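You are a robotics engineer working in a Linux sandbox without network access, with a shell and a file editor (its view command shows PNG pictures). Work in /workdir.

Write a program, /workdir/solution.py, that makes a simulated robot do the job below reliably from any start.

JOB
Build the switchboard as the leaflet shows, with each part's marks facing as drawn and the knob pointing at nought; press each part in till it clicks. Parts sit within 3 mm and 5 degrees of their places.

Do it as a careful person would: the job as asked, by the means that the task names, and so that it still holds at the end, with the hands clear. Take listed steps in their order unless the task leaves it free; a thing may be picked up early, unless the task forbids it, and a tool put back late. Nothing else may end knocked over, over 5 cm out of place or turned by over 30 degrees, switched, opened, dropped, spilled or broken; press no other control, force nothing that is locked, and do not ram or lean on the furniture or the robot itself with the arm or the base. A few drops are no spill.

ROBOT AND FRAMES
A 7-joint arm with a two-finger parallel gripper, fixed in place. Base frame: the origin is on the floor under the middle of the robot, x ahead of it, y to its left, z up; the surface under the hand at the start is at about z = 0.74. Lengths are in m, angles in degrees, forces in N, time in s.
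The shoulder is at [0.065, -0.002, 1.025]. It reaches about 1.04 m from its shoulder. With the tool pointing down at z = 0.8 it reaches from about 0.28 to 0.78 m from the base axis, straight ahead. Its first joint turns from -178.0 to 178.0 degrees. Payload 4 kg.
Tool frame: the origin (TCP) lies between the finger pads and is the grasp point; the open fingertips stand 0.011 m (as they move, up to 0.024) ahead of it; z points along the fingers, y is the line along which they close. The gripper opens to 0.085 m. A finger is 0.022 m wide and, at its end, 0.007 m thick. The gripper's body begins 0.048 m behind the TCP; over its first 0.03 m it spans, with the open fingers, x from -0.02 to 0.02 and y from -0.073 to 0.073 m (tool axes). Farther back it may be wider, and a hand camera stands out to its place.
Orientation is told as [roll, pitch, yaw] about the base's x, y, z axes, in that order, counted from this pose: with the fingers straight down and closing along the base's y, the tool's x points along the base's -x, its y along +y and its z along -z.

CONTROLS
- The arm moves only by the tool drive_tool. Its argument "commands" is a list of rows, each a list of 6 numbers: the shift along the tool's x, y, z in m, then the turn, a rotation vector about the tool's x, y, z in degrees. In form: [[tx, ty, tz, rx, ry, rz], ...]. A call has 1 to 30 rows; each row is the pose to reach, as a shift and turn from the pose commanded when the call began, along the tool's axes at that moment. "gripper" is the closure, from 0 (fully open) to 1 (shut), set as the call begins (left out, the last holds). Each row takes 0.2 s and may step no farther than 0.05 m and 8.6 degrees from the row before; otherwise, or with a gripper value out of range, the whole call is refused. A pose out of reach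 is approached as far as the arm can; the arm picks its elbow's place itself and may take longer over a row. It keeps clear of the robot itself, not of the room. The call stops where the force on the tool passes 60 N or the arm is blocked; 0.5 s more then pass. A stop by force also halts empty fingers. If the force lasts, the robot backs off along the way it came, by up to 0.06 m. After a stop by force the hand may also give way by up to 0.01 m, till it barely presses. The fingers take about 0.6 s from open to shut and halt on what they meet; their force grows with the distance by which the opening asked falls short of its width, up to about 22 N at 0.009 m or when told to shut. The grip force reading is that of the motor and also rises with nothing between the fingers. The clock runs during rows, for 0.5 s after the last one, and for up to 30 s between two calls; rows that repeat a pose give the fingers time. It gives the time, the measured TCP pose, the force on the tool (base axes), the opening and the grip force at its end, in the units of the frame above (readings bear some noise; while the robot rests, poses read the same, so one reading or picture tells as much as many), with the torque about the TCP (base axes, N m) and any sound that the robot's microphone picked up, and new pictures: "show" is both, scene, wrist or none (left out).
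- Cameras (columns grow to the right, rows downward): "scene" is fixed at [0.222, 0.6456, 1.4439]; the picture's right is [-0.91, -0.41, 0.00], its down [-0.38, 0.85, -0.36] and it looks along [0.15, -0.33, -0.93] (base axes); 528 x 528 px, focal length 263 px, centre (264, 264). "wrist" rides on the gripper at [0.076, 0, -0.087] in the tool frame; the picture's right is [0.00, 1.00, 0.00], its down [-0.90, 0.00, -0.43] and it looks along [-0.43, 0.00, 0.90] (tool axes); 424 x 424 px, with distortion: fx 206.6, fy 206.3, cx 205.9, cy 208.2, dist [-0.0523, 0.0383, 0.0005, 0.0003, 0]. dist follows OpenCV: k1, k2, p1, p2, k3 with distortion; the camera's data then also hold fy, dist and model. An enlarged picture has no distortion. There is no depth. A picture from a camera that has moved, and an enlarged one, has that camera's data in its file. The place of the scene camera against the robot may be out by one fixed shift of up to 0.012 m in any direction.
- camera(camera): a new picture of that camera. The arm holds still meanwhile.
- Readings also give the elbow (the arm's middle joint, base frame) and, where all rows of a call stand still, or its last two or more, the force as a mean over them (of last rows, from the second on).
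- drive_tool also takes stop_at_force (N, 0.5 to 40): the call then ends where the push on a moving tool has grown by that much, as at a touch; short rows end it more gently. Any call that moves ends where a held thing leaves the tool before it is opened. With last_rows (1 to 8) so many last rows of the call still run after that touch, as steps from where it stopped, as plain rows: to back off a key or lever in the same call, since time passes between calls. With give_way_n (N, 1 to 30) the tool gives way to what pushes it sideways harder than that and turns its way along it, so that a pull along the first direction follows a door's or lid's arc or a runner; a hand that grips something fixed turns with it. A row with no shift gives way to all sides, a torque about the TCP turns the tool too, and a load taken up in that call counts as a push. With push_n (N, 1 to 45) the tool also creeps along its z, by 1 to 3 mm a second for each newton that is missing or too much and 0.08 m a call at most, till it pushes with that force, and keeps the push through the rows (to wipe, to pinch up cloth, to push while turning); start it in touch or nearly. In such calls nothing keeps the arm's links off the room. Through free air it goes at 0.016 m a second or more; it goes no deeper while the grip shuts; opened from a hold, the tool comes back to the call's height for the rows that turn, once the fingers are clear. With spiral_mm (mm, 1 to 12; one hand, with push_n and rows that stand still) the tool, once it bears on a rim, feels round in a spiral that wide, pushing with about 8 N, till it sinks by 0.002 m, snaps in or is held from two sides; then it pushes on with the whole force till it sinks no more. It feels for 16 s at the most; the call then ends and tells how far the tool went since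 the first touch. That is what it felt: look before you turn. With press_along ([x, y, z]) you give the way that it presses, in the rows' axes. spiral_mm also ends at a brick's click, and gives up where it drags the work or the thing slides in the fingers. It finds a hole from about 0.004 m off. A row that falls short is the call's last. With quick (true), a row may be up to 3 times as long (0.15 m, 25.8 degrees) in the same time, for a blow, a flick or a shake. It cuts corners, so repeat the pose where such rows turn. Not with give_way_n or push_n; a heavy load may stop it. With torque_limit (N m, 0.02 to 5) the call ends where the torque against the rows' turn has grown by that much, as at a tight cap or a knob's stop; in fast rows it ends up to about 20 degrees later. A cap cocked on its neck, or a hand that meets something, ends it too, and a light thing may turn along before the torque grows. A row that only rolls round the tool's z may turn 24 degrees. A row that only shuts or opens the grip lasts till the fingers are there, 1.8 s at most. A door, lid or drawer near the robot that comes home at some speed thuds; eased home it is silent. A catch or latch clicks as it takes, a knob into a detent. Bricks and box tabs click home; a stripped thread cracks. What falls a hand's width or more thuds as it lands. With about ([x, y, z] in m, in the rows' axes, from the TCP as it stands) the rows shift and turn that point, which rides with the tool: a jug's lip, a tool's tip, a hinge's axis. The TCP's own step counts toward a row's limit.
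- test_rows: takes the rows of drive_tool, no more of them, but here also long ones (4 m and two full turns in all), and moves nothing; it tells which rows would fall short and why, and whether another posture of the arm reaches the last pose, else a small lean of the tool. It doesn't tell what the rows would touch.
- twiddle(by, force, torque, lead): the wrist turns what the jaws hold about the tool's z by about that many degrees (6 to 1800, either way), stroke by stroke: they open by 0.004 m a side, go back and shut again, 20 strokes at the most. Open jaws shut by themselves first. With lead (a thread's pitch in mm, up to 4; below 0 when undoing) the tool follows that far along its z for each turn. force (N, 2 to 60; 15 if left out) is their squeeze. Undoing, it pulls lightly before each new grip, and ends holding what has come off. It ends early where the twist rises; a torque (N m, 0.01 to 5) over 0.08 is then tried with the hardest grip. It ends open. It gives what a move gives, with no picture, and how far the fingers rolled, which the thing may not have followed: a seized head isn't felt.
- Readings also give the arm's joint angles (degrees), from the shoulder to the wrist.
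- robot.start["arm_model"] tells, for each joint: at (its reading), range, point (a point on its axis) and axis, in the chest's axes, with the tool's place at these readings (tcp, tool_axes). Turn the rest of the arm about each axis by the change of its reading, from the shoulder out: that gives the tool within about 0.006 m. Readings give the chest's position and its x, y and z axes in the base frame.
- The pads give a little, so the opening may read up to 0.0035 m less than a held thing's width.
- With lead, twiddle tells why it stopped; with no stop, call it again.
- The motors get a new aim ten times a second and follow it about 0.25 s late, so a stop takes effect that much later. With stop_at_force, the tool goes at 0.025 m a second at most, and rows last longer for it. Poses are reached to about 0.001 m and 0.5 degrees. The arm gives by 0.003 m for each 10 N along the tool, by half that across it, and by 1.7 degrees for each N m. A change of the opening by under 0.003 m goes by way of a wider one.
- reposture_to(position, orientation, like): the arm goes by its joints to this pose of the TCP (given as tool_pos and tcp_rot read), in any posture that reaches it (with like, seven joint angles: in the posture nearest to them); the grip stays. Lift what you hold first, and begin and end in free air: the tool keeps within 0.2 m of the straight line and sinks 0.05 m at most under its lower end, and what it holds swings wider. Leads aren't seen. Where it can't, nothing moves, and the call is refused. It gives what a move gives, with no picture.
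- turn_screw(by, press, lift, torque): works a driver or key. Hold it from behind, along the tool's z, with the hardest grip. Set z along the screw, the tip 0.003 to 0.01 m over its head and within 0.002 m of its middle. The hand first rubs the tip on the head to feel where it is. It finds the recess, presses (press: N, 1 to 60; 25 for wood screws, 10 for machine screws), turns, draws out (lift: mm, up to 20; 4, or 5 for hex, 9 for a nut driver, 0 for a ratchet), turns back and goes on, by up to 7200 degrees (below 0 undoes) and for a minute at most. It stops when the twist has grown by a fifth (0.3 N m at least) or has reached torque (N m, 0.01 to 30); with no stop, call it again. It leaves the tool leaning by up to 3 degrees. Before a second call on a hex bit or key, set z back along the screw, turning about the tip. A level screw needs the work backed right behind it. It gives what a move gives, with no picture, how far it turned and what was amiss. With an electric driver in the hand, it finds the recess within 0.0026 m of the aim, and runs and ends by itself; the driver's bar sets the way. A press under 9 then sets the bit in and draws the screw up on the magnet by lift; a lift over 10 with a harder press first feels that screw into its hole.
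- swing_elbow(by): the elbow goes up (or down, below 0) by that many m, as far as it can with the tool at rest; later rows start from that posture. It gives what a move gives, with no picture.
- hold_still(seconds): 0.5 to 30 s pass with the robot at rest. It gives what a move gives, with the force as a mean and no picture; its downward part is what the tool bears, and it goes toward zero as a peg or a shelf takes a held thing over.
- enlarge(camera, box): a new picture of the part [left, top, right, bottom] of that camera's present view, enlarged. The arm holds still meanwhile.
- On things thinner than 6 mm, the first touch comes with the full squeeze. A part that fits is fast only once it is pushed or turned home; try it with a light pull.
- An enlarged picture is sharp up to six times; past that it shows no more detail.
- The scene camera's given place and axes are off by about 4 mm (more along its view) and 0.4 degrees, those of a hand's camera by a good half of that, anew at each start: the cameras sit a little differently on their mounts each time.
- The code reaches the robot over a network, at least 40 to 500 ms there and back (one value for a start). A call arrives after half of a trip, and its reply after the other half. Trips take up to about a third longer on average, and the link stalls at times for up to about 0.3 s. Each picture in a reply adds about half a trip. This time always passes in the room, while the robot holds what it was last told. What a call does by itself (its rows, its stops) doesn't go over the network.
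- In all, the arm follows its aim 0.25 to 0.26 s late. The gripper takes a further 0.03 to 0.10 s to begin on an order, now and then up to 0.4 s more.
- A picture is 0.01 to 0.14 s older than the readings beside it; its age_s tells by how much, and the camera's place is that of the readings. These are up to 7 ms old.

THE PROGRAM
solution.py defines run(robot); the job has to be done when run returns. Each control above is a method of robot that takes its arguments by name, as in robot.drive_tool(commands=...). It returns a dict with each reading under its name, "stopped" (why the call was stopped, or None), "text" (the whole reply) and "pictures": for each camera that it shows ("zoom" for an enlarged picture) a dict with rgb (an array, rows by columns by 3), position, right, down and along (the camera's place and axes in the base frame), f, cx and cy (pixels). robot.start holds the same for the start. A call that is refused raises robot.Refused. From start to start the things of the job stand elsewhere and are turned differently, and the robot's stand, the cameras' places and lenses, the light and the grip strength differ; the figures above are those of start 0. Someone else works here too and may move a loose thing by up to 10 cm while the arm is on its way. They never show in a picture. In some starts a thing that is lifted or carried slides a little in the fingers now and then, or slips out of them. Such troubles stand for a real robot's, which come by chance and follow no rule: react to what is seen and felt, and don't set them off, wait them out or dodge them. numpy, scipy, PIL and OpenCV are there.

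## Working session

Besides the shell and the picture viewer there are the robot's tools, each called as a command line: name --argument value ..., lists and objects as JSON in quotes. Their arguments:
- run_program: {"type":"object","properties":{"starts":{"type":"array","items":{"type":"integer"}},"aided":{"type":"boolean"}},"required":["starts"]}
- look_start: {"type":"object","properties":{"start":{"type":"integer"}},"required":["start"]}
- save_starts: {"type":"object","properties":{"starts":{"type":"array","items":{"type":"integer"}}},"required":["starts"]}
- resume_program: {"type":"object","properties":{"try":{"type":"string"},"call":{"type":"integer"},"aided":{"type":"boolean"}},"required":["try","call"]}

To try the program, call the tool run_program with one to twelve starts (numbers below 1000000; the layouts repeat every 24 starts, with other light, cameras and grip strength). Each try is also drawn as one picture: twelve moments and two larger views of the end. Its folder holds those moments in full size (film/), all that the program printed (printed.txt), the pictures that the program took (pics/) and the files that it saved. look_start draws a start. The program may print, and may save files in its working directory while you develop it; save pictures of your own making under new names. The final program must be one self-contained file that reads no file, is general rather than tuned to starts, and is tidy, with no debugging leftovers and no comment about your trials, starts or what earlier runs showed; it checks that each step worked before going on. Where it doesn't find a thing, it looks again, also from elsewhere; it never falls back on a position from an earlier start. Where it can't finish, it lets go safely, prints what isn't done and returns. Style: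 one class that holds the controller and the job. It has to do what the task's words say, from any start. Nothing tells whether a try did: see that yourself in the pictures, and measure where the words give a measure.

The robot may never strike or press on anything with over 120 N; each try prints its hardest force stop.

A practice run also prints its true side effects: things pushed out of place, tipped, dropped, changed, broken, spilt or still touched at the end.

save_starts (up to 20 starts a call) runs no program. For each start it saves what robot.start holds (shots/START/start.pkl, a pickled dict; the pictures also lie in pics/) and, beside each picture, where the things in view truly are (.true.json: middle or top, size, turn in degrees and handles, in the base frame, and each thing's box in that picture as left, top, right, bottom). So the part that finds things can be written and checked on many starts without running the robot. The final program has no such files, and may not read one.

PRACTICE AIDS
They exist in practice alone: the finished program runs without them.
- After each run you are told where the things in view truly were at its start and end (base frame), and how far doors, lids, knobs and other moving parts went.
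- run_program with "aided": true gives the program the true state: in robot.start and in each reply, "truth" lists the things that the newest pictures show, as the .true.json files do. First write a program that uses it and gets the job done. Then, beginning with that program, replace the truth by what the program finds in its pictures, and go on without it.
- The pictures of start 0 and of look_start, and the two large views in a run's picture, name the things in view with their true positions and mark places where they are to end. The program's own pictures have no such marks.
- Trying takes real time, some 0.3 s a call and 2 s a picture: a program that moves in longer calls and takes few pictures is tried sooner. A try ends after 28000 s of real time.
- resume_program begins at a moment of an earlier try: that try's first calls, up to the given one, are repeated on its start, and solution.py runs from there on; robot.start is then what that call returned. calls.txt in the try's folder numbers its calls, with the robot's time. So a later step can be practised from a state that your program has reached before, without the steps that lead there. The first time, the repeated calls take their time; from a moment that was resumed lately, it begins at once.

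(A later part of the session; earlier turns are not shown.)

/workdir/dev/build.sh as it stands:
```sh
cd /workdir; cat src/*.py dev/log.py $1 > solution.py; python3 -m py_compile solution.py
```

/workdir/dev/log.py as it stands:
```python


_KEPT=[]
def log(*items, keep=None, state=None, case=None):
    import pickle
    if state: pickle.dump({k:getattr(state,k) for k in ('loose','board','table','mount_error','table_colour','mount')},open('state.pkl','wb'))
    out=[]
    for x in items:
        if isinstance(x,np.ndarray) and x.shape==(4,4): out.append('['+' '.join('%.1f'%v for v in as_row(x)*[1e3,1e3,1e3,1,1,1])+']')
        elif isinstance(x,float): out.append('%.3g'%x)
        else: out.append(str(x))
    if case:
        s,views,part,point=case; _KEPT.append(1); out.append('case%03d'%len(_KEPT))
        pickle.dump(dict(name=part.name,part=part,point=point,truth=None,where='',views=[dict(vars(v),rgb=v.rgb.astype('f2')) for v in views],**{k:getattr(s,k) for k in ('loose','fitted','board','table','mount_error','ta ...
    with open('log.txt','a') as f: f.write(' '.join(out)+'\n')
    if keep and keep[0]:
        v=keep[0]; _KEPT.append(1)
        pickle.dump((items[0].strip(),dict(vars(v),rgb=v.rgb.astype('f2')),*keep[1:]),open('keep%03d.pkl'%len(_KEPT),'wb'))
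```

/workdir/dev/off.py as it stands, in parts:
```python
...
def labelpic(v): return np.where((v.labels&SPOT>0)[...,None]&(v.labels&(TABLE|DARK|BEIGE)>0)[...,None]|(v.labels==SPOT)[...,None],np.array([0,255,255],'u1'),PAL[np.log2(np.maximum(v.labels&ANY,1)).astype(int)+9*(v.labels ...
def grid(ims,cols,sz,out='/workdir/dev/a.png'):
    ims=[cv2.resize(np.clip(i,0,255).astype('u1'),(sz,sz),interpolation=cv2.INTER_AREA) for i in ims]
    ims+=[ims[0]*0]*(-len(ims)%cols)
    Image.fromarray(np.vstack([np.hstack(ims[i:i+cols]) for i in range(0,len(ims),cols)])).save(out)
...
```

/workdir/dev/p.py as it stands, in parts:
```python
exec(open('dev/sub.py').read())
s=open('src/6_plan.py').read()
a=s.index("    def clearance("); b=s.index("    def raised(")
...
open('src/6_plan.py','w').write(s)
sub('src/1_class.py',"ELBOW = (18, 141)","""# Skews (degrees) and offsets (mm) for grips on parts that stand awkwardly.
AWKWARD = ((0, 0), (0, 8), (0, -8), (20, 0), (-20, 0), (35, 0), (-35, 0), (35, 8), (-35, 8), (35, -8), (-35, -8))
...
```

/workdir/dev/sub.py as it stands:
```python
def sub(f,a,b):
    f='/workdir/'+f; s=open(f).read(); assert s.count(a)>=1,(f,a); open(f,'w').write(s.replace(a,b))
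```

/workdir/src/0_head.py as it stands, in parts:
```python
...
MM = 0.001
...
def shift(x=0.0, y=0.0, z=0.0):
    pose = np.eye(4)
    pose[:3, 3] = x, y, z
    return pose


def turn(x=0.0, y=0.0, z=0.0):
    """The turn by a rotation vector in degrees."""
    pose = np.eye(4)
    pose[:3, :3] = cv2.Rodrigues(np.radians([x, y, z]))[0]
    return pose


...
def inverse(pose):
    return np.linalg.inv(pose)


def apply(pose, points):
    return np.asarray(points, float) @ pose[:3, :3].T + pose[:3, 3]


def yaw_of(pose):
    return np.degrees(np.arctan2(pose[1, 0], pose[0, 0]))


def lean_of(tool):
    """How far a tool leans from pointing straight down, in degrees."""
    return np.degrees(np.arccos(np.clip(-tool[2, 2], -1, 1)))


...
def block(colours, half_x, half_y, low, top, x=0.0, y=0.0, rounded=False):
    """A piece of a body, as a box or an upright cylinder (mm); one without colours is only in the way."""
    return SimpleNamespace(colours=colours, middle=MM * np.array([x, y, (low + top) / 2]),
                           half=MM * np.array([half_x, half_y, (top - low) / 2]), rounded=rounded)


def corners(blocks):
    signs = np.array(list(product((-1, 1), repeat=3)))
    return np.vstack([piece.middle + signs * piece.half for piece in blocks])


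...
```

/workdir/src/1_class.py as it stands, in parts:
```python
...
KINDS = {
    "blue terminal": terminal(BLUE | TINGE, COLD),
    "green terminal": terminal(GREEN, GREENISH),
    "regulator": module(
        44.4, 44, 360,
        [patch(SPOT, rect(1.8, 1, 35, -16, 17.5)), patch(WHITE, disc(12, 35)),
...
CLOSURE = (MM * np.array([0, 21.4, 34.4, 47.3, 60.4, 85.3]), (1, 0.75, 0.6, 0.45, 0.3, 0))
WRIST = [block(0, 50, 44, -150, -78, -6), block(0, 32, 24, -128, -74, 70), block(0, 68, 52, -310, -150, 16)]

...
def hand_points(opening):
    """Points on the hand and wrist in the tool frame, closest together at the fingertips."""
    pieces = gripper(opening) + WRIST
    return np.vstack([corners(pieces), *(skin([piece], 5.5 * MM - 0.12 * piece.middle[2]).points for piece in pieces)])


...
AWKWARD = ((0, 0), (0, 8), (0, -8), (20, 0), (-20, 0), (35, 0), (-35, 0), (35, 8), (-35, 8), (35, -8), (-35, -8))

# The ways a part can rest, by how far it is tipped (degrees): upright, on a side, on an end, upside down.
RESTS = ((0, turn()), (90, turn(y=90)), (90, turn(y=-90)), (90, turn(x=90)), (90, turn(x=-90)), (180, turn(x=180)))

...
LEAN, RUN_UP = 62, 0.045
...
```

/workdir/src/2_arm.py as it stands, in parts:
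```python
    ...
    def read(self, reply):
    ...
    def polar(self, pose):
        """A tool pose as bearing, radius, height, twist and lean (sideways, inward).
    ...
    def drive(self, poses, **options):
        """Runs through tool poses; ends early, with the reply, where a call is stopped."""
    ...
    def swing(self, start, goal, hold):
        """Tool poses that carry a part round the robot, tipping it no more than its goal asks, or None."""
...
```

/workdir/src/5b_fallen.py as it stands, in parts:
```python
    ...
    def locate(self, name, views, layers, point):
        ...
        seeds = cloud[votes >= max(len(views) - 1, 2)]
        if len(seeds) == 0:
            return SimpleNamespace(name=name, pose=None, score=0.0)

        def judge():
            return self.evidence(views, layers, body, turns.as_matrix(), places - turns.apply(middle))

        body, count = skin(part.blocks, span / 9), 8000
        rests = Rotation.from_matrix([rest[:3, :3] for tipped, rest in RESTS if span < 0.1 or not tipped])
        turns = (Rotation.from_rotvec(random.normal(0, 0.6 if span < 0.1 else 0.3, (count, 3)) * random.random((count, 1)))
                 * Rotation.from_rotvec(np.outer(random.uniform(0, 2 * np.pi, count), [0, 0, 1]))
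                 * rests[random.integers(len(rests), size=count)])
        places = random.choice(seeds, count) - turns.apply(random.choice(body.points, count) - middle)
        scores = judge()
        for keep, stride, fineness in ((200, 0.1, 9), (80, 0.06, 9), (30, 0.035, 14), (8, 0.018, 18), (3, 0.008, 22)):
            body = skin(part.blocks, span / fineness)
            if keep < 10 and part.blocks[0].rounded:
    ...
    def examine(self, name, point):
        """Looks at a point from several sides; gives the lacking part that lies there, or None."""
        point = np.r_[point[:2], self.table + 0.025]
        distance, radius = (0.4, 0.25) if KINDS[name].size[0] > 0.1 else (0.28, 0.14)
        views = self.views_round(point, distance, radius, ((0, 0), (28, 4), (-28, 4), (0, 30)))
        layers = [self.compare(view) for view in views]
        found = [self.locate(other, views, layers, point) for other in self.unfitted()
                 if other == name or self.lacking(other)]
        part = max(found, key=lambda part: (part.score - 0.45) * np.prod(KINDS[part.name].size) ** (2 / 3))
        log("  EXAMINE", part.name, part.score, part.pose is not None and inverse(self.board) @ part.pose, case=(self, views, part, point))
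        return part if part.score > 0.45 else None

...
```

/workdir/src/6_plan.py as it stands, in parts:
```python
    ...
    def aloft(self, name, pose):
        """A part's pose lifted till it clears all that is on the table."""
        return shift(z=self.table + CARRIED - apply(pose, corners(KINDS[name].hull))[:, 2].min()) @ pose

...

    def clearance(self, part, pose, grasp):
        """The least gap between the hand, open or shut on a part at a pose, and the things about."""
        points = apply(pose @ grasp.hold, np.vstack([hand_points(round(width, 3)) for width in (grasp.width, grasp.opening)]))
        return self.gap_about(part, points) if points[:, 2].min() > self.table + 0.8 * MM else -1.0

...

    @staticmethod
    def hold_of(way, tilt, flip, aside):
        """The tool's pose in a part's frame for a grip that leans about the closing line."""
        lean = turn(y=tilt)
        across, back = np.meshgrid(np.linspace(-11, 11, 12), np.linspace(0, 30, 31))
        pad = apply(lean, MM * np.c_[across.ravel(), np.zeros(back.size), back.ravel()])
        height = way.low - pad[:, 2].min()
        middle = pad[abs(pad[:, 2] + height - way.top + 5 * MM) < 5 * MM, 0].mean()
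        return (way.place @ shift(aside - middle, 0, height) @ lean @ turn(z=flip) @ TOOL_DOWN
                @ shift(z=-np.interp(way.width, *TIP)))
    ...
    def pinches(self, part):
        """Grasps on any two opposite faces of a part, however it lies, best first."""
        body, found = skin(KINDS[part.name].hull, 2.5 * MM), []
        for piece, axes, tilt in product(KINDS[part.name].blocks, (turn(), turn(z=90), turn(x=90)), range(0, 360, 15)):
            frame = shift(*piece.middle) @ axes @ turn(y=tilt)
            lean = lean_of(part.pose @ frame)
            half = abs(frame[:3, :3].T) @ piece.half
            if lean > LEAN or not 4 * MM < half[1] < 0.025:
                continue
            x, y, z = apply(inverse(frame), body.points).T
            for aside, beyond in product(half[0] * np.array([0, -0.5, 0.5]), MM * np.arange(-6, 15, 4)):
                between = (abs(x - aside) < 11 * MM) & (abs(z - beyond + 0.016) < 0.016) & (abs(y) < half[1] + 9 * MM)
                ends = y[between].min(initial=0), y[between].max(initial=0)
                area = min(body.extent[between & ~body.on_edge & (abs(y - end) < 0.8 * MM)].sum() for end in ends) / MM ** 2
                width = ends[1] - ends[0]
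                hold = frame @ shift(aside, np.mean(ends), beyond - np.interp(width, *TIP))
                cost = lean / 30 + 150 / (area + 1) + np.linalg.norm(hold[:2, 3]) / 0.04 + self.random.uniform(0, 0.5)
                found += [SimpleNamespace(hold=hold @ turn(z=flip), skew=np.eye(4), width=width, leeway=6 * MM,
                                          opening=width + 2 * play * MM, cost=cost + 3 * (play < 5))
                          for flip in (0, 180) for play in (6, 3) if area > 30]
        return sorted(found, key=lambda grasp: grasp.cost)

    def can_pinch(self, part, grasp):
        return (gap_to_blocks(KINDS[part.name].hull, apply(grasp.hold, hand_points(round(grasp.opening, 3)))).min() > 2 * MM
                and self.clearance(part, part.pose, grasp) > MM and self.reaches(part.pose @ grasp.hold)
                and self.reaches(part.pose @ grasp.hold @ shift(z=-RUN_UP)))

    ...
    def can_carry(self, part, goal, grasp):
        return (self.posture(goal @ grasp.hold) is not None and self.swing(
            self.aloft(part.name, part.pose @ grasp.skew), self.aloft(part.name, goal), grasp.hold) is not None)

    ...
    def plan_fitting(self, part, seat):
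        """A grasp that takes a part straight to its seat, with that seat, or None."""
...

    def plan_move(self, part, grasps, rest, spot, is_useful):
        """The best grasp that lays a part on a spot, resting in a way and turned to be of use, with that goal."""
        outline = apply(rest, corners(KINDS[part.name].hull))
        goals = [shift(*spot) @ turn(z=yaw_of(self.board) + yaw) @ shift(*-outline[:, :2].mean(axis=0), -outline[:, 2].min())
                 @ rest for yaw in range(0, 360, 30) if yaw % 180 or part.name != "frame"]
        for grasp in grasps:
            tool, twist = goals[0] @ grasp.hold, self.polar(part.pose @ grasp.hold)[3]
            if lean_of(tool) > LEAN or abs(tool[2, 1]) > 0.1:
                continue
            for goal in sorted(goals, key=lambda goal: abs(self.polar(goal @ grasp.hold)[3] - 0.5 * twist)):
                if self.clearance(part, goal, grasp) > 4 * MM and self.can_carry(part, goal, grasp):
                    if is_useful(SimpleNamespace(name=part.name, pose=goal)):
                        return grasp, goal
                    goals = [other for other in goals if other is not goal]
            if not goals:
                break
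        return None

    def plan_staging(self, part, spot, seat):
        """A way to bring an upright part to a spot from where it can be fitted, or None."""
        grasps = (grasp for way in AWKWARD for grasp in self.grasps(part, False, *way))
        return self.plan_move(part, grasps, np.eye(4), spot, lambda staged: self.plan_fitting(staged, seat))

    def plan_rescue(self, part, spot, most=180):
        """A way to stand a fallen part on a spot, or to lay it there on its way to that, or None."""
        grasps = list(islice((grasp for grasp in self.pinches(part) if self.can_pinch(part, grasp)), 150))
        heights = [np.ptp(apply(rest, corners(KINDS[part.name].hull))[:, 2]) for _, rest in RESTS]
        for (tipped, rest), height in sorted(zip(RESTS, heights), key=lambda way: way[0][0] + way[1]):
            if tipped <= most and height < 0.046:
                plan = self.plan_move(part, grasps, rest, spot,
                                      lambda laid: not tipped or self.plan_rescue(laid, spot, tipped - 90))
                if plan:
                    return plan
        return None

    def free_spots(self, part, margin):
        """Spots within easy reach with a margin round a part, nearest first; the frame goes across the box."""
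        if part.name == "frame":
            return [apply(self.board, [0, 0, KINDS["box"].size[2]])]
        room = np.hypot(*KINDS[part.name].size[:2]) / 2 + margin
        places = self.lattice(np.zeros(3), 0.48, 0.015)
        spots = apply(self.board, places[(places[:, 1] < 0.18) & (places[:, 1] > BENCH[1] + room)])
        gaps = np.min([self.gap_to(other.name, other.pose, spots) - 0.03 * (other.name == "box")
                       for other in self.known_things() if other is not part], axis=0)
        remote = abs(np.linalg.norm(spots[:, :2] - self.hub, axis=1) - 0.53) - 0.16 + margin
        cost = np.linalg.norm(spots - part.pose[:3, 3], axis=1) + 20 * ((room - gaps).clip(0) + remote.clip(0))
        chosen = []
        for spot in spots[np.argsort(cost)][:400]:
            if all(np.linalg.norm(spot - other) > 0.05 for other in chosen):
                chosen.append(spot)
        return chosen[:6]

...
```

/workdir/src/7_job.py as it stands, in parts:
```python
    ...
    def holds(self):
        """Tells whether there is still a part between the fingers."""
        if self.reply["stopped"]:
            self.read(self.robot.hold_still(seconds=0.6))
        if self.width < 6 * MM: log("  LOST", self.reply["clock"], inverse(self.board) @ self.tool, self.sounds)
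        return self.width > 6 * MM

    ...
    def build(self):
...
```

```bash
cd /workdir && python3 - <<'E'
import sys; sys.path.insert(0,'/workdir/dev')
from sub import sub
f='/workdir/src/6_plan.py'; s=open(f).read()
a=s.index('    def plan_move('); b=s.index('    def free_spots(')
s=s[:a]+'''    def plan_move(self, part, grasps, rest, spot, is_useful):
        """The first grasp that puts a part on a spot, at rest and turned to be of use, with that goal, or None."""
        goals = [shift(*spot) @ turn(z=yaw_of(self.board) + yaw) @ rest
                 for yaw in range(0, 360, 30) if yaw % 180 or part.name != "frame"]
        for grasp in grasps:
            twist = self.polar(part.pose @ grasp.hold)[3]
            for goal in sorted(goals, key=lambda goal: abs(self.polar(goal @ grasp.hold)[3] - 0.5 * twist)):
                if self.clearance(part, goal, grasp) > 4 * MM and self.can_carry(part, goal, grasp):
                    if is_useful(SimpleNamespace(name=part.name, pose=goal)):
                        return grasp, goal
                    goals = [other for other in goals if other is not goal]
            if not goals:
                break
        return None

    def plan_staging(self, part, spot, seat):
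        """A way to bring an upright part to a spot from where it can be fitted, or None."""
        grasps = (grasp for way in AWKWARD for grasp in self.grasps(part, False, *way))
        return self.plan_move(part, grasps, np.eye(4), spot, lambda staged: self.plan_fitting(staged, seat))

    def plan_rescue(self, part, spot, limit=360):
        """A way to stand a fallen part on a spot, or to lay it there, tipped by less than a limit, on its way to that."""
        pinches, rests = self.pinches(part), []
        for tipped, rest in RESTS:
            outline = apply(rest, corners(KINDS[part.name].hull))
            if tipped < limit and np.ptp(outline[:, 2]) < 0.046:
                rests.append((tipped, np.ptp(outline[:, 2]), shift(*-outline[:, :2].mean(axis=0), -outline[:, 2].min()) @ rest))
        for tipped, _, rest in sorted(rests, key=lambda way: way[:2]):
            level = [grasp for grasp in pinches if lean_of(rest @ grasp.hold) < LEAN and abs((rest @ grasp.hold)[2, 1]) < 0.1]
            level.sort(key=lambda grasp: grasp.cost + (lean_of(rest @ grasp.hold) / 30) ** 2)
            grasps = (grasp for grasp in level
                      if self.hand_at(rest, grasp)[:, 2].min() > MM and self.can_pinch(part, grasp))
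            plan = self.plan_move(part, islice(grasps, 30), rest, spot,
                                  lambda laid: tipped < 45 or self.plan_rescue(laid, spot, tipped))
            if plan:
                return plan
        return None

'''+s[b:]
open(f,'w').write(s)
sub('src/6_plan.py','''    def clearance(self, part, pose, grasp):
        """The least gap between the hand, open or shut on a part at a pose, and the things about."""
        points = apply(pose @ grasp.hold, np.vstack([hand_points(round(width, 3)) for width in (grasp.width, grasp.opening)]))
''','''    @staticmethod
    def hand_at(pose, grasp):
        """Points of the hand, both open and shut, round a part at a pose."""
        return apply(pose @ grasp.hold, np.vstack([hand_points(round(gap, 3)) for gap in (grasp.width, grasp.opening)]))

    def clearance(self, part, pose, grasp):
        """The least gap between the hand round a part at a pose and the things about; below 0 in the table."""
        points = self.hand_at(pose, grasp)
''')
sub('src/6_plan.py','(abs(y) < half[1] + 9 * MM)','(abs(y) < 0.042)')
sub('src/6_plan.py','MM * np.arange(-6, 15, 4)','MM * np.arange(-6, 15, 2.5)')
sub('src/6_plan.py','cost = lean / 30 + 150','cost = (lean / 30) ** 2 + 200')
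sub('src/6_plan.py','''            if lean > LEAN or not 4 * MM < half[1] < 0.025:''','''            if lean > LEAN or half[1] > 0.025:''')
sub('src/6_plan.py','if area > 30]','if area > 30 and 8 * MM < width < 0.06]')
sub('src/1_class.py','''# The ways a part can rest, by how far it is tipped (degrees): upright, on a side, on an end, upside down.
RESTS = ((0, turn()), (90, turn(y=90)), (90, turn(y=-90)), (90, turn(x=90)), (90, turn(x=-90)), (180, turn(x=180)))''',
'''# The ways a part can be left, by how far it is tipped (degrees): upright, so that it rights itself,
# on a side, on an end, upside down.
RESTS = ((0, turn()), *((abs(angle), turn(x=angle)) for angle in (20, -20, 90, -90, 180)),
         (90, turn(y=90)), (90, turn(y=-90)))''')
sub('src/1_class.py','WRIST = [block(0, 50, 44, -150, -78, -6), block(0, 32, 24, -128, -74, 70), block(0, 68, 52, -310, -150, 16)]',
 'WRIST = [block(0, 53, 46, -150, -76, -6), block(0, 35, 27, -130, -72, 70), block(0, 72, 56, -310, -150, 16)]')
sub('src/5b_fallen.py','if span < 0.1 or not tipped]','if tipped % 90 == 0 and (span < 0.1 or not tipped)]')
E
time python3 dev/t21.py
```

```text
0 blue terminal B 1.52 z11 r0.61 up [ 0. -1. -0.]: spot0 w16/28 cost2.0 lean 1->0 tw 57->20 goal [ 0 -1  0] gap 2 1s
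1 green terminal T 1.75 z8 r0.48 up [ 0.  -1.  -0.1]: spot0 w48/60 cost4.1 lean 19->55 tw -141->-130 goal [0 0 1] gap 20 0s
2 knob T 0.77 z16 r0.70 up [ 0.  0. -1.]: spot0 w30/42 cost5.2 lean 58->30 tw 57->84 goal [0 1 0] gap 20 0s
3 rocker T 1.33 z9 r0.49 up [-1.  -0.   0.1]: spot0 w45/57 cost2.4 lean 25->60 tw 39->-92 goal [0 0 1] gap 20 0s
4 socket T 0.75 z19 r0.38 up [-0.  -1.   0.2]: spot0 w44/56 cost2.3 lean 36->45 tw 73->28 goal [0 0 1] gap 1 0s
5 usb T 1.17 z10 r0.54 up [ 1.  -0.   0.1]: spot0 w45/57 cost6.9 lean 25->60 tw 153->80 goal [0 0 1] gap 2 1s
6 frame P 1.54 z45 r0.60 up [0.4 0.  0.9]: spot0 w42/54 cost2.8 lean 9->15 tw -16->-11 goal [0 0 1] gap 10 0s
7 cover P 1.58 z41 r0.62 up [-0.  -0.1  1. ]: spot0 w12/24 cost1.4 lean 5->0 tw 28->27 goal [0 0 1] gap 7 0s
8 green terminal B 1.49 z14 r0.62 up [-0.  -1.  -0.2]: spot0 w16/28 cost5.1 lean 33->30 tw 35->20 goal [ 0 -1  0] gap 2 2s
9 blue terminal T 1.65 z15 r0.59 up [-0.   0.1 -1. ]: spot0 w48/60 cost4.0 lean 23->60 tw 91->83 goal [0 1 0] gap 19 0s
10 fuse carrier T 1.24 z3 r0.65 up [1.  0.  0.2]: spot0 w30/42 cost5.4 lean 47->30 tw 86->112 goal [0 0 1] gap 20 0s
11 knob T 0.73 z-0 r0.57 up [0. 0. 1.]: spot0 w30/42 cost1.0 lean 1->0 tw 71->45 goal [0 0 1] gap 20 0s
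12 bell push T 1.31 z11 r0.35 up [-1. -0. -0.]: spot0 w40/52 cost1.1 lean 3->0 tw 48->16 goal [-1  0  0] gap 13 1s
13 regulator T 0.90 z20 r0.55 up [0.  1.  0.1]: spot0 w44/56 cost3.3 lean 46->45 tw 99->48 goal [-1  0  0] gap 3 2s
14 indicator T 1.26 z10 r0.53 up [-1.   0.1  0.1]: spot0 w38/50 cost1.2 lean 9->0 tw -84->-53 goal [-1  0  0] gap 18 1s
15 frame E 1.51 z44 r0.49 up [-0.   0.1  1. ]: spot0 w42/54 cost1.4 lean 6->0 tw 68->30 goal [0 0 1] gap 5 0s
16 regulator W 0.78 z46 r0.56 up [-0.1 -0.6  0.8]: spot0 w44/56 cost1.7 lean 23->15 tw 1->-10 goal [0 0 1] gap 2 0s
17 rocker W 0.73 z47 r0.56 up [-0.  -0.6  0.8]: spot0 w22/34 cost1.6 lean 24->15 tw -5->-7 goal [0 0 1] gap 4 0s
18 rocker B 0.69 z44 r0.54 up [-0.  -0.6  0.8]: spot0 w22/34 cost1.5 lean 23->15 tw -161->-67 goal [0 0 1] gap 1 0s
19 usb W 0.73 z47 r0.56 up [ 0.  -0.7  0.8]: spot0 w22/34 cost1.8 lean 26->15 tw -3->-7 goal [0 0 1] gap 5 0s
20 socket T 0.96 z20 r0.44 up [-0.   1.   0.1]: spot0 w44/56 cost1.9 lean 23->60 tw 62->-99 goal [0 0 1] gap 3 0s
21 rocker T 0.81 z9 r0.67 up [-1.   0.   0.1]: spot0 w40/52 cost1.1 lean 4->0 tw 159->77 goal [-1  0  0] gap 20 2s
22 knob T 0.90 z16 r0.49 up [-0.  0. -1.]: spot0 w30/42 cost4.5 lean 43->45 tw 127->64 goal [0 1 0] gap 8 1s
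23 fuse carrier T 1.12 z5 r0.49 up [1.  0.  0.1]: spot0 w30/42 cost3.9 lean 37->45 tw 155->64 goal [0 0 1] gap 10 0s
24 rocker W 0.65 z59 r0.57 up [0.1 0.1 1. ]: spot0 w45/57 cost1.0 lean 6->0 tw 86->33 goal [0 0 1] gap 15 0s
25 rocker B 0.66 z59 r0.57 up [-0.  0.  1.]: spot0 w45/57 cost0.9 lean 1->0 tw 87->33 goal [0 0 1] gap 3 0s
26 usb W 1.07 z65 r0.54 up [-0.9  0.3 -0.3]: spot0 w35/47 cost1.8 lean 16->15 tw 50->30 goal [-1  0  0] gap 3 1s
27 bell push B 1.00 z66 r0.54 up [ 0.9 -0.3 -0.3]: spot0 w40/52 cost1.8 lean 18->15 tw -45->-29 goal [1 0 0] gap 1 1s
28 indicator T 1.40 z10 r0.75 up [1.  0.  0.1]: spot0 w45/57 cost3.3 lean 40->45 tw 32->76 goal [0 0 1] gap 16 0s
29 fuse module T 1.07 z9 r0.66 up [-1.   0.   0.1]: spot0 w45/57 cost2.5 lean 25->60 tw 84->46 goal [0 0 1] gap 20 0s
30 knob T 0.89 z16 r0.69 up [-0.   0.1 -1. ]: spot0 w30/42 cost5.6 lean 50->45 tw 75->76 goal [ 0 -1  0] gap 20 1s
31 socket W 1.05 z50 r0.55 up [0. 0. 1.]: spot0 w45/57 cost1.0 lean 1->0 tw -22->-9 goal [0 0 1] gap 4 0s
32 socket B 0.92 z49 r0.55 up [-0.1  0.   1. ]: spot0 w45/57 cost1.0 lean 3->0 tw 159->81 goal [0 0 1] gap 20 0s
33 rocker W 0.74 z44 r0.54 up [ 0.  -0.6  0.8]: spot0 w22/34 cost1.7 lean 23->15 tw -8->-19 goal [0 0 1] gap 4 0s
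34 usb T 1.41 z11 r0.52 up [1. 0. 0.]: spot0 w45/57 cost3.9 lean 29->60 tw -40->-84 goal [0 0 1] gap 2 0s
35 rocker B 0.45 z59 r0.58 up [-0.   0.5  0.9]: spot0 w22/34 cost1.2 lean 13->15 tw 16->3 goal [0 0 1] gap 4 0s
36 usb W 1.13 z60 r0.55 up [-1.  0. -0.]: spot0 w45/57 cost4.3 lean 46->45 tw -77->69 goal [0 0 1] gap 3 1s
37 usb B 1.14 z61 r0.55 up [ 1. -0. -0.]: spot0 w45/57 cost4.1 lean 46->45 tw 101->41 goal [0 0 1] gap 2 0s
38 indicator W 1.10 z9 r0.41 up [-1.  -0.   0.1]: spot0 w38/50 cost1.3 lean 6->0 tw 18->0 goal [-1  0  0] gap 10 1s
39 none
40 knob B 1.02 z59 r0.55 up [-0.   0.9  0.5]: spot0 w30/42 cost3.0 lean 33->30 tw -73->-50 goal [0 0 1] gap 1 0s
41 cover E 1.26 z46 r0.50 up [0.1 0.4 0.9]: spot0 w12/24 cost2.4 lean 27->0 tw 113->45 goal [0 0 1] gap 13 0s
real	0m11.575s
user	0m21.974s
sys	0m0.250s
```

```bash
cd /workdir && sed -i 's/part.score - 0.45/part.score - 0.4/; s/part.score > 0.45/part.score > 0.4/' src/5b_fallen.py && cat > dev/e_inject.py <<'E'


def run(robot):
    import os
    st=int(os.getcwd().split('start')[-1]); rng=np.random.default_rng(st); count=[0]
    class Clumsy(Switchboard):
        def carry(self,name,goal,hold):
            p=0.22 if KINDS[name].size[0]<0.1 and name not in ('knob','fuse carrier') and 'term' not in name else 0.45
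            if count[0]<9 and rng.random()<p:
                count[0]+=1
                path=self.swing(self.aim@inverse(hold),self.aloft(name,goal),hold)
                if path:
                    k=min(int(rng.integers(0,len(path)*1.3+1)),len(path))
                    if k: self.drive(path[:k])
                    self.drive((path[k:k+2] or [self.aim]),gripper=float(np.interp(self.width+0.012,*CLOSURE)))
                    self.drive([self.aim],gripper=1.0)
                    log('  INJECTED',name,k,len(path))
                    if not self.holds(): return False
            return super().carry(name,goal,hold)
    try:
        Clumsy(robot).build()
    except Stuck as trouble:
        log('  STUCK',trouble); print(trouble)
E
sh dev/build.sh dev/e_inject.py; cp -r src dev/src_027
```

```text
(no output)
```

run_program --starts '[66,68,70,71]'

```text
start 66: the program ran to its end; ended at 1570 s after 970 calls; force stops 0; side effects: none; picture: runs/027_start66/film.png
truly, at the start (base frame, m): green earth terminal middle [0.377, 0.44, 0.748], turned 144.0 degrees; blue neutral terminal middle [0.675, 0.235, 0.748], turned -97.0 degrees; grid frame middle [0.503, 0.674, 0.745], turned -66.0 degrees; socket module middle [0.268, 0.604, 0.757], turned -106.0 degrees; rocker switch middle [0.361, 0.549, 0.759], turned -71.0 degrees; rocker switch middle [0.42, 0.541, 0.759], turned 137.0 degrees; fan regulator middle [0.225, 0.49, 0.762], turned 151.0 degrees; rocker switch middle [0.437, 0.497, 0.759], turned -43.0 degrees; rocker switch middle [0.296, 0.465, 0.759], turned -144.0 degrees; fuse module middle [0.47, 0.288, 0.757], turned 64.0 degrees; red indicator middle [0.495, 0.212, 0.759], turned 93.0 degrees; bell push middle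 [0.722, 0.308, 0.76], turned -155.0 degrees; usb module middle [0.539, 0.153, 0.757], turned 50.0 degrees; usb module middle [0.549, 0.258, 0.757], turned -178.0 degrees; rocker switch middle [0.382, 0.278, 0.759], turned 50.0 degrees; socket module middle [0.779, 0.235, 0.757], turned -88.0 degrees
truly, at the end (base frame, m): grid frame middle [0.597, 0.385, 0.784], turned -45.0 degrees; socket module middle [0.576, 0.46, 0.781], turned -45.0 degrees; rocker switch middle [0.68, 0.356, 0.783], turned -45.0 degrees; rocker switch middle [0.595, 0.335, 0.783], turned -45.0 degrees; fan regulator middle [0.64, 0.396, 0.786], turned -45.0 degrees; rocker switch middle [0.664, 0.372, 0.783], turned -45.0 degrees; rocker switch middle [0.6, 0.436, 0.783], turned -45.0 degrees; fuse module middle [0.515, 0.415, 0.781], turned 135.0 degrees; red indicator middle [0.531, 0.399, 0.782], turned 135.0 degrees; bell push middle [0.547, 0.383, 0.783], turned -45.0 degrees; usb module middle [0.579, 0.351, 0.781], turned -45.0 degrees; usb module middle [0.563, 0.367, 0.781], turned -45.0 degrees; rocker switch middle [0.616, 0.42, 0.783], turned -45.0 degrees; socket module middle [0.619, 0.311, 0.781], turned -45.0 degrees; regulator knob middle [0.64, 0.396, 0.807], turned -46.0 degrees; fuse carrier middle [0.515, 0.415, 0.798], turned -45.0 degrees

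start 68: the program crashed; ended at 516 s after 238 calls; force stops 0; side effects: none; picture: runs/027_start68/film.png
truly, at the start (base frame, m): green earth terminal middle [0.409, 0.25, 0.748], turned -152.0 degrees; blue neutral terminal middle [0.71, 0.244, 0.748], turned 45.0 degrees; grid frame middle [0.522, 0.685, 0.745], turned 133.0 degrees; socket module middle [0.217, 0.67, 0.757], turned -9.0 degrees; rocker switch middle [0.395, 0.623, 0.759], turned -57.0 degrees; rocker switch middle [0.453, 0.542, 0.759], turned -47.0 degrees; fan regulator middle [0.287, 0.499, 0.762], turned -146.0 degrees; rocker switch middle [0.405, 0.501, 0.759], turned -120.0 degrees; rocker switch middle [0.314, 0.566, 0.759], turned 52.0 degrees; fuse module middle [0.345, 0.291, 0.757], turned -76.0 degrees; red indicator middle [0.43, 0.376, 0.759], turned 27.0 degrees; bell push middle [0.709, 0.107, 0.76], turned 133.0 degrees; usb module middle [0.767, 0.517, 0.757], turned -55.0 degrees; usb module middle [0.499, 0.311, 0.757], turned 70.0 degrees; rocker switch middle [0.312, 0.419, 0.759], turned 12.0 degrees; socket module middle [0.495, 0.206, 0.757], turned 76.0 degrees
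truly, at the end (base frame, m): grid frame middle [0.597, 0.385, 0.784], turned -45.0 degrees; socket module middle [0.231, 0.668, 0.757], turned -10.0 degrees; rocker switch middle [0.395, 0.623, 0.759], turned -57.0 degrees; rocker switch middle [0.453, 0.542, 0.759], turned -47.0 degrees; fan regulator middle [0.64, 0.396, 0.786], turned -45.0 degrees; rocker switch middle [0.405, 0.501, 0.759], turned -120.0 degrees; rocker switch middle [0.314, 0.566, 0.759], turned 52.0 degrees; fuse module middle [0.345, 0.291, 0.757], turned -76.0 degrees; red indicator middle [0.43, 0.376, 0.759], turned 27.0 degrees; bell push middle [0.709, 0.107, 0.76], turned 133.0 degrees; usb module middle [0.767, 0.517, 0.757], turned -55.0 degrees; usb module middle [0.499, 0.311, 0.757], turned 70.0 degrees; rocker switch middle [0.312, 0.419, 0.759], turned 12.0 degrees; socket module middle [0.576, 0.46, 0.781], turned -45.0 degrees; regulator knob middle [0.679, 0.149, 0.748], turned -96.0 degrees; fuse carrier middle [0.602, 0.2, 0.752], turned 129.0 degrees
Traceback (most recent call last):
  File "solution.py", line 1529, in run
    Clumsy(robot).build()
    ~~~~~~~~~~~~~~~~~~~^^
  File "solution.py", line 1482, in build
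    self.install(name, self.board @ shift(*MM * np.array(place)), height * MM)
    ~~~~~~~~~~~~^^^^^^^^^^^^^^^^^^^^^^^^^^^^^^^^^^^^^^^^^^^^^^^^^^^^^^^^^^^^^^
  File "solution.py", line 1469, in install
    if self.fit_in(part, *plan, height):
       ~~~~~~~~~~~^^^^^^^^^^^^^^^^^^^^^
  File "solution.py", line 1379, in fit_in
    if hold is None or not self.carry(part.name, seat, hold):
                           ~~~~~~~~~~^^^^^^^^^^^^^^^^^^^^^^^
  File "solution.py", line 1523, in carry
    self.drive((path[k:k+2] or [self.aim]),gripper=float(np.interp(self.width+0.012,*CLOSURE)))
    ~~~~~~~~~~^^^^^^^^^^^^^^^^^^^^^^^^^^^^^^^^^^^^^^^^^^^^^^^^^^^^^^^^^^^^^^^^^^^^^^^^^^^^^^^^^
  File "solution.py", line 456, in drive
    reply = self.read(self.robot.drive_tool(commands=rows, **options))
                      ~~~~~~~~~~~~~~~~~~~~~^^^^^^^^^^^^^^^^^^^^^^^^^^
Refused: row 1 steps farther than a row can; nothing moved

start 70: the program ran to its end; ended at 1549 s after 903 calls; force stops 0; side effects: none; picture: runs/027_start70/film.png
truly, at the start (base frame, m): green earth terminal middle [0.336, 0.508, 0.748], turned 70.0 degrees; blue neutral terminal middle [0.462, 0.346, 0.748], turned -17.0 degrees; grid frame middle [0.407, 0.741, 0.745], turned -41.0 degrees; socket module middle [0.104, 0.579, 0.757], turned -6.0 degrees; rocker switch middle [0.279, 0.688, 0.759], turned -62.0 degrees; rocker switch middle [0.313, 0.64, 0.759], turned -37.0 degrees; fan regulator middle [0.183, 0.719, 0.762], turned 119.0 degrees; rocker switch middle [0.359, 0.599, 0.759], turned 128.0 degrees; rocker switch middle [0.182, 0.415, 0.759], turned -102.0 degrees; fuse module middle [0.168, 0.549, 0.757], turned -21.0 degrees; red indicator middle [0.651, 0.569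, 0.759], turned -166.0 degrees; bell push middle [0.351, 0.373, 0.76], turned 98.0 degrees; usb module middle [0.523, 0.14, 0.757], turned -106.0 degrees; usb module middle [0.645, 0.313, 0.757], turned 95.0 degrees; rocker switch middle [0.245, 0.483, 0.759], turned -36.0 degrees; socket module middle [0.788, 0.106, 0.757], turned 35.0 degrees
truly, at the end (base frame, m): grid frame middle [0.527, 0.456, 0.784], turned -45.0 degrees; socket module middle [0.505, 0.53, 0.781], turned -45.0 degrees; rocker switch middle [0.524, 0.406, 0.783], turned -45.0 degrees; rocker switch middle [0.609, 0.427, 0.783], turned -45.0 degrees; fan regulator middle [0.569, 0.467, 0.786], turned -45.0 degrees; rocker switch middle [0.593, 0.443, 0.783], turned -45.0 degrees; rocker switch middle [0.529, 0.506, 0.783], turned -45.0 degrees; fuse module middle [0.445, 0.485, 0.781], turned -45.0 degrees; red indicator middle [0.46, 0.469, 0.782], turned 135.0 degrees; bell push middle [0.476, 0.453, 0.783], turned 135.0 degrees; usb module middle [0.508, 0.422, 0.781], turned -45.0 degrees; usb module middle [0.492, 0.437, 0.781], turned -45.0 degrees; rocker switch middle [0.545, 0.491, 0.783], turned -45.0 degrees; socket module middle [0.548, 0.382, 0.781], turned -45.0 degrees; regulator knob middle [0.569, 0.467, 0.807], turned -44.0 degrees; fuse carrier middle [0.445, 0.485, 0.797], turned 135.0 degrees

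start 71: the program ran to its end; ended at 1418 s after 755 calls; force stops 0; side effects: none; picture: runs/027_start71/film.png
truly, at the start (base frame, m): green earth terminal middle [0.548, 0.096, 0.748], turned -9.0 degrees; blue neutral terminal middle [0.806, -0.1, 0.748], turned -20.0 degrees; grid frame middle [0.874, 0.242, 0.745], turned -106.0 degrees; socket module middle [0.714, 0.12, 0.757], turned 102.0 degrees; rocker switch middle [0.728, 0.191, 0.759], turned -89.0 degrees; rocker switch middle [0.622, 0.158, 0.759], turned 155.0 degrees; fan regulator middle [0.482, 0.062, 0.762], turned 102.0 degrees; rocker switch middle [0.746, 0.042, 0.759], turned 52.0 degrees; rocker switch middle [0.519, 0.23, 0.759], turned -68.0 degrees; fuse module middle [0.522, -0.064, 0.757], turned 171.0 degrees; red indicator middle [0.42, -0.152, 0.759], turned 134.0 degrees; bell push middle [0.774, -0.154, 0.76], turned -78.0 degrees; usb module middle [0.628, -0.41, 0.757], turned -10.0 degrees; usb module middle [0.451, -0.476, 0.757], turned 158.0 degrees; rocker switch middle [0.641, 0.092, 0.759], turned -79.0 degrees; socket module middle [0.527, -0.281, 0.757], turned -111.0 degrees
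truly, at the end (base frame, m): green earth terminal middle [0.548, 0.096, 0.748], turned -9.0 degrees; blue neutral terminal middle [0.645, -0.15, 0.753], turned -90.0 degrees; grid frame middle [0.874, 0.242, 0.745], turned -106.0 degrees; socket module middle [0.714, 0.12, 0.757], turned 102.0 degrees; rocker switch middle [0.728, 0.191, 0.759], turned -89.0 degrees; rocker switch middle [0.622, 0.158, 0.759], turned 155.0 degrees; fan regulator middle [0.482, 0.062, 0.762], turned 102.0 degrees; rocker switch middle [0.746, 0.042, 0.759], turned 52.0 degrees; rocker switch middle [0.519, 0.23, 0.759], turned -68.0 degrees; fuse module middle [0.522, -0.064, 0.757], turned 171.0 degrees; red indicator middle [0.42, -0.152, 0.759], turned 134.0 degrees; bell push middle [0.774, -0.154, 0.76], turned -78.0 degrees; usb module middle [0.628, -0.41, 0.757], turned -10.0 degrees; usb module middle [0.451, -0.476, 0.757], turned 158.0 degrees; rocker switch middle [0.641, 0.092, 0.759], turned -79.0 degrees; socket module middle [0.527, -0.281, 0.757], turned -111.0 degrees
the blue terminal was not found
```

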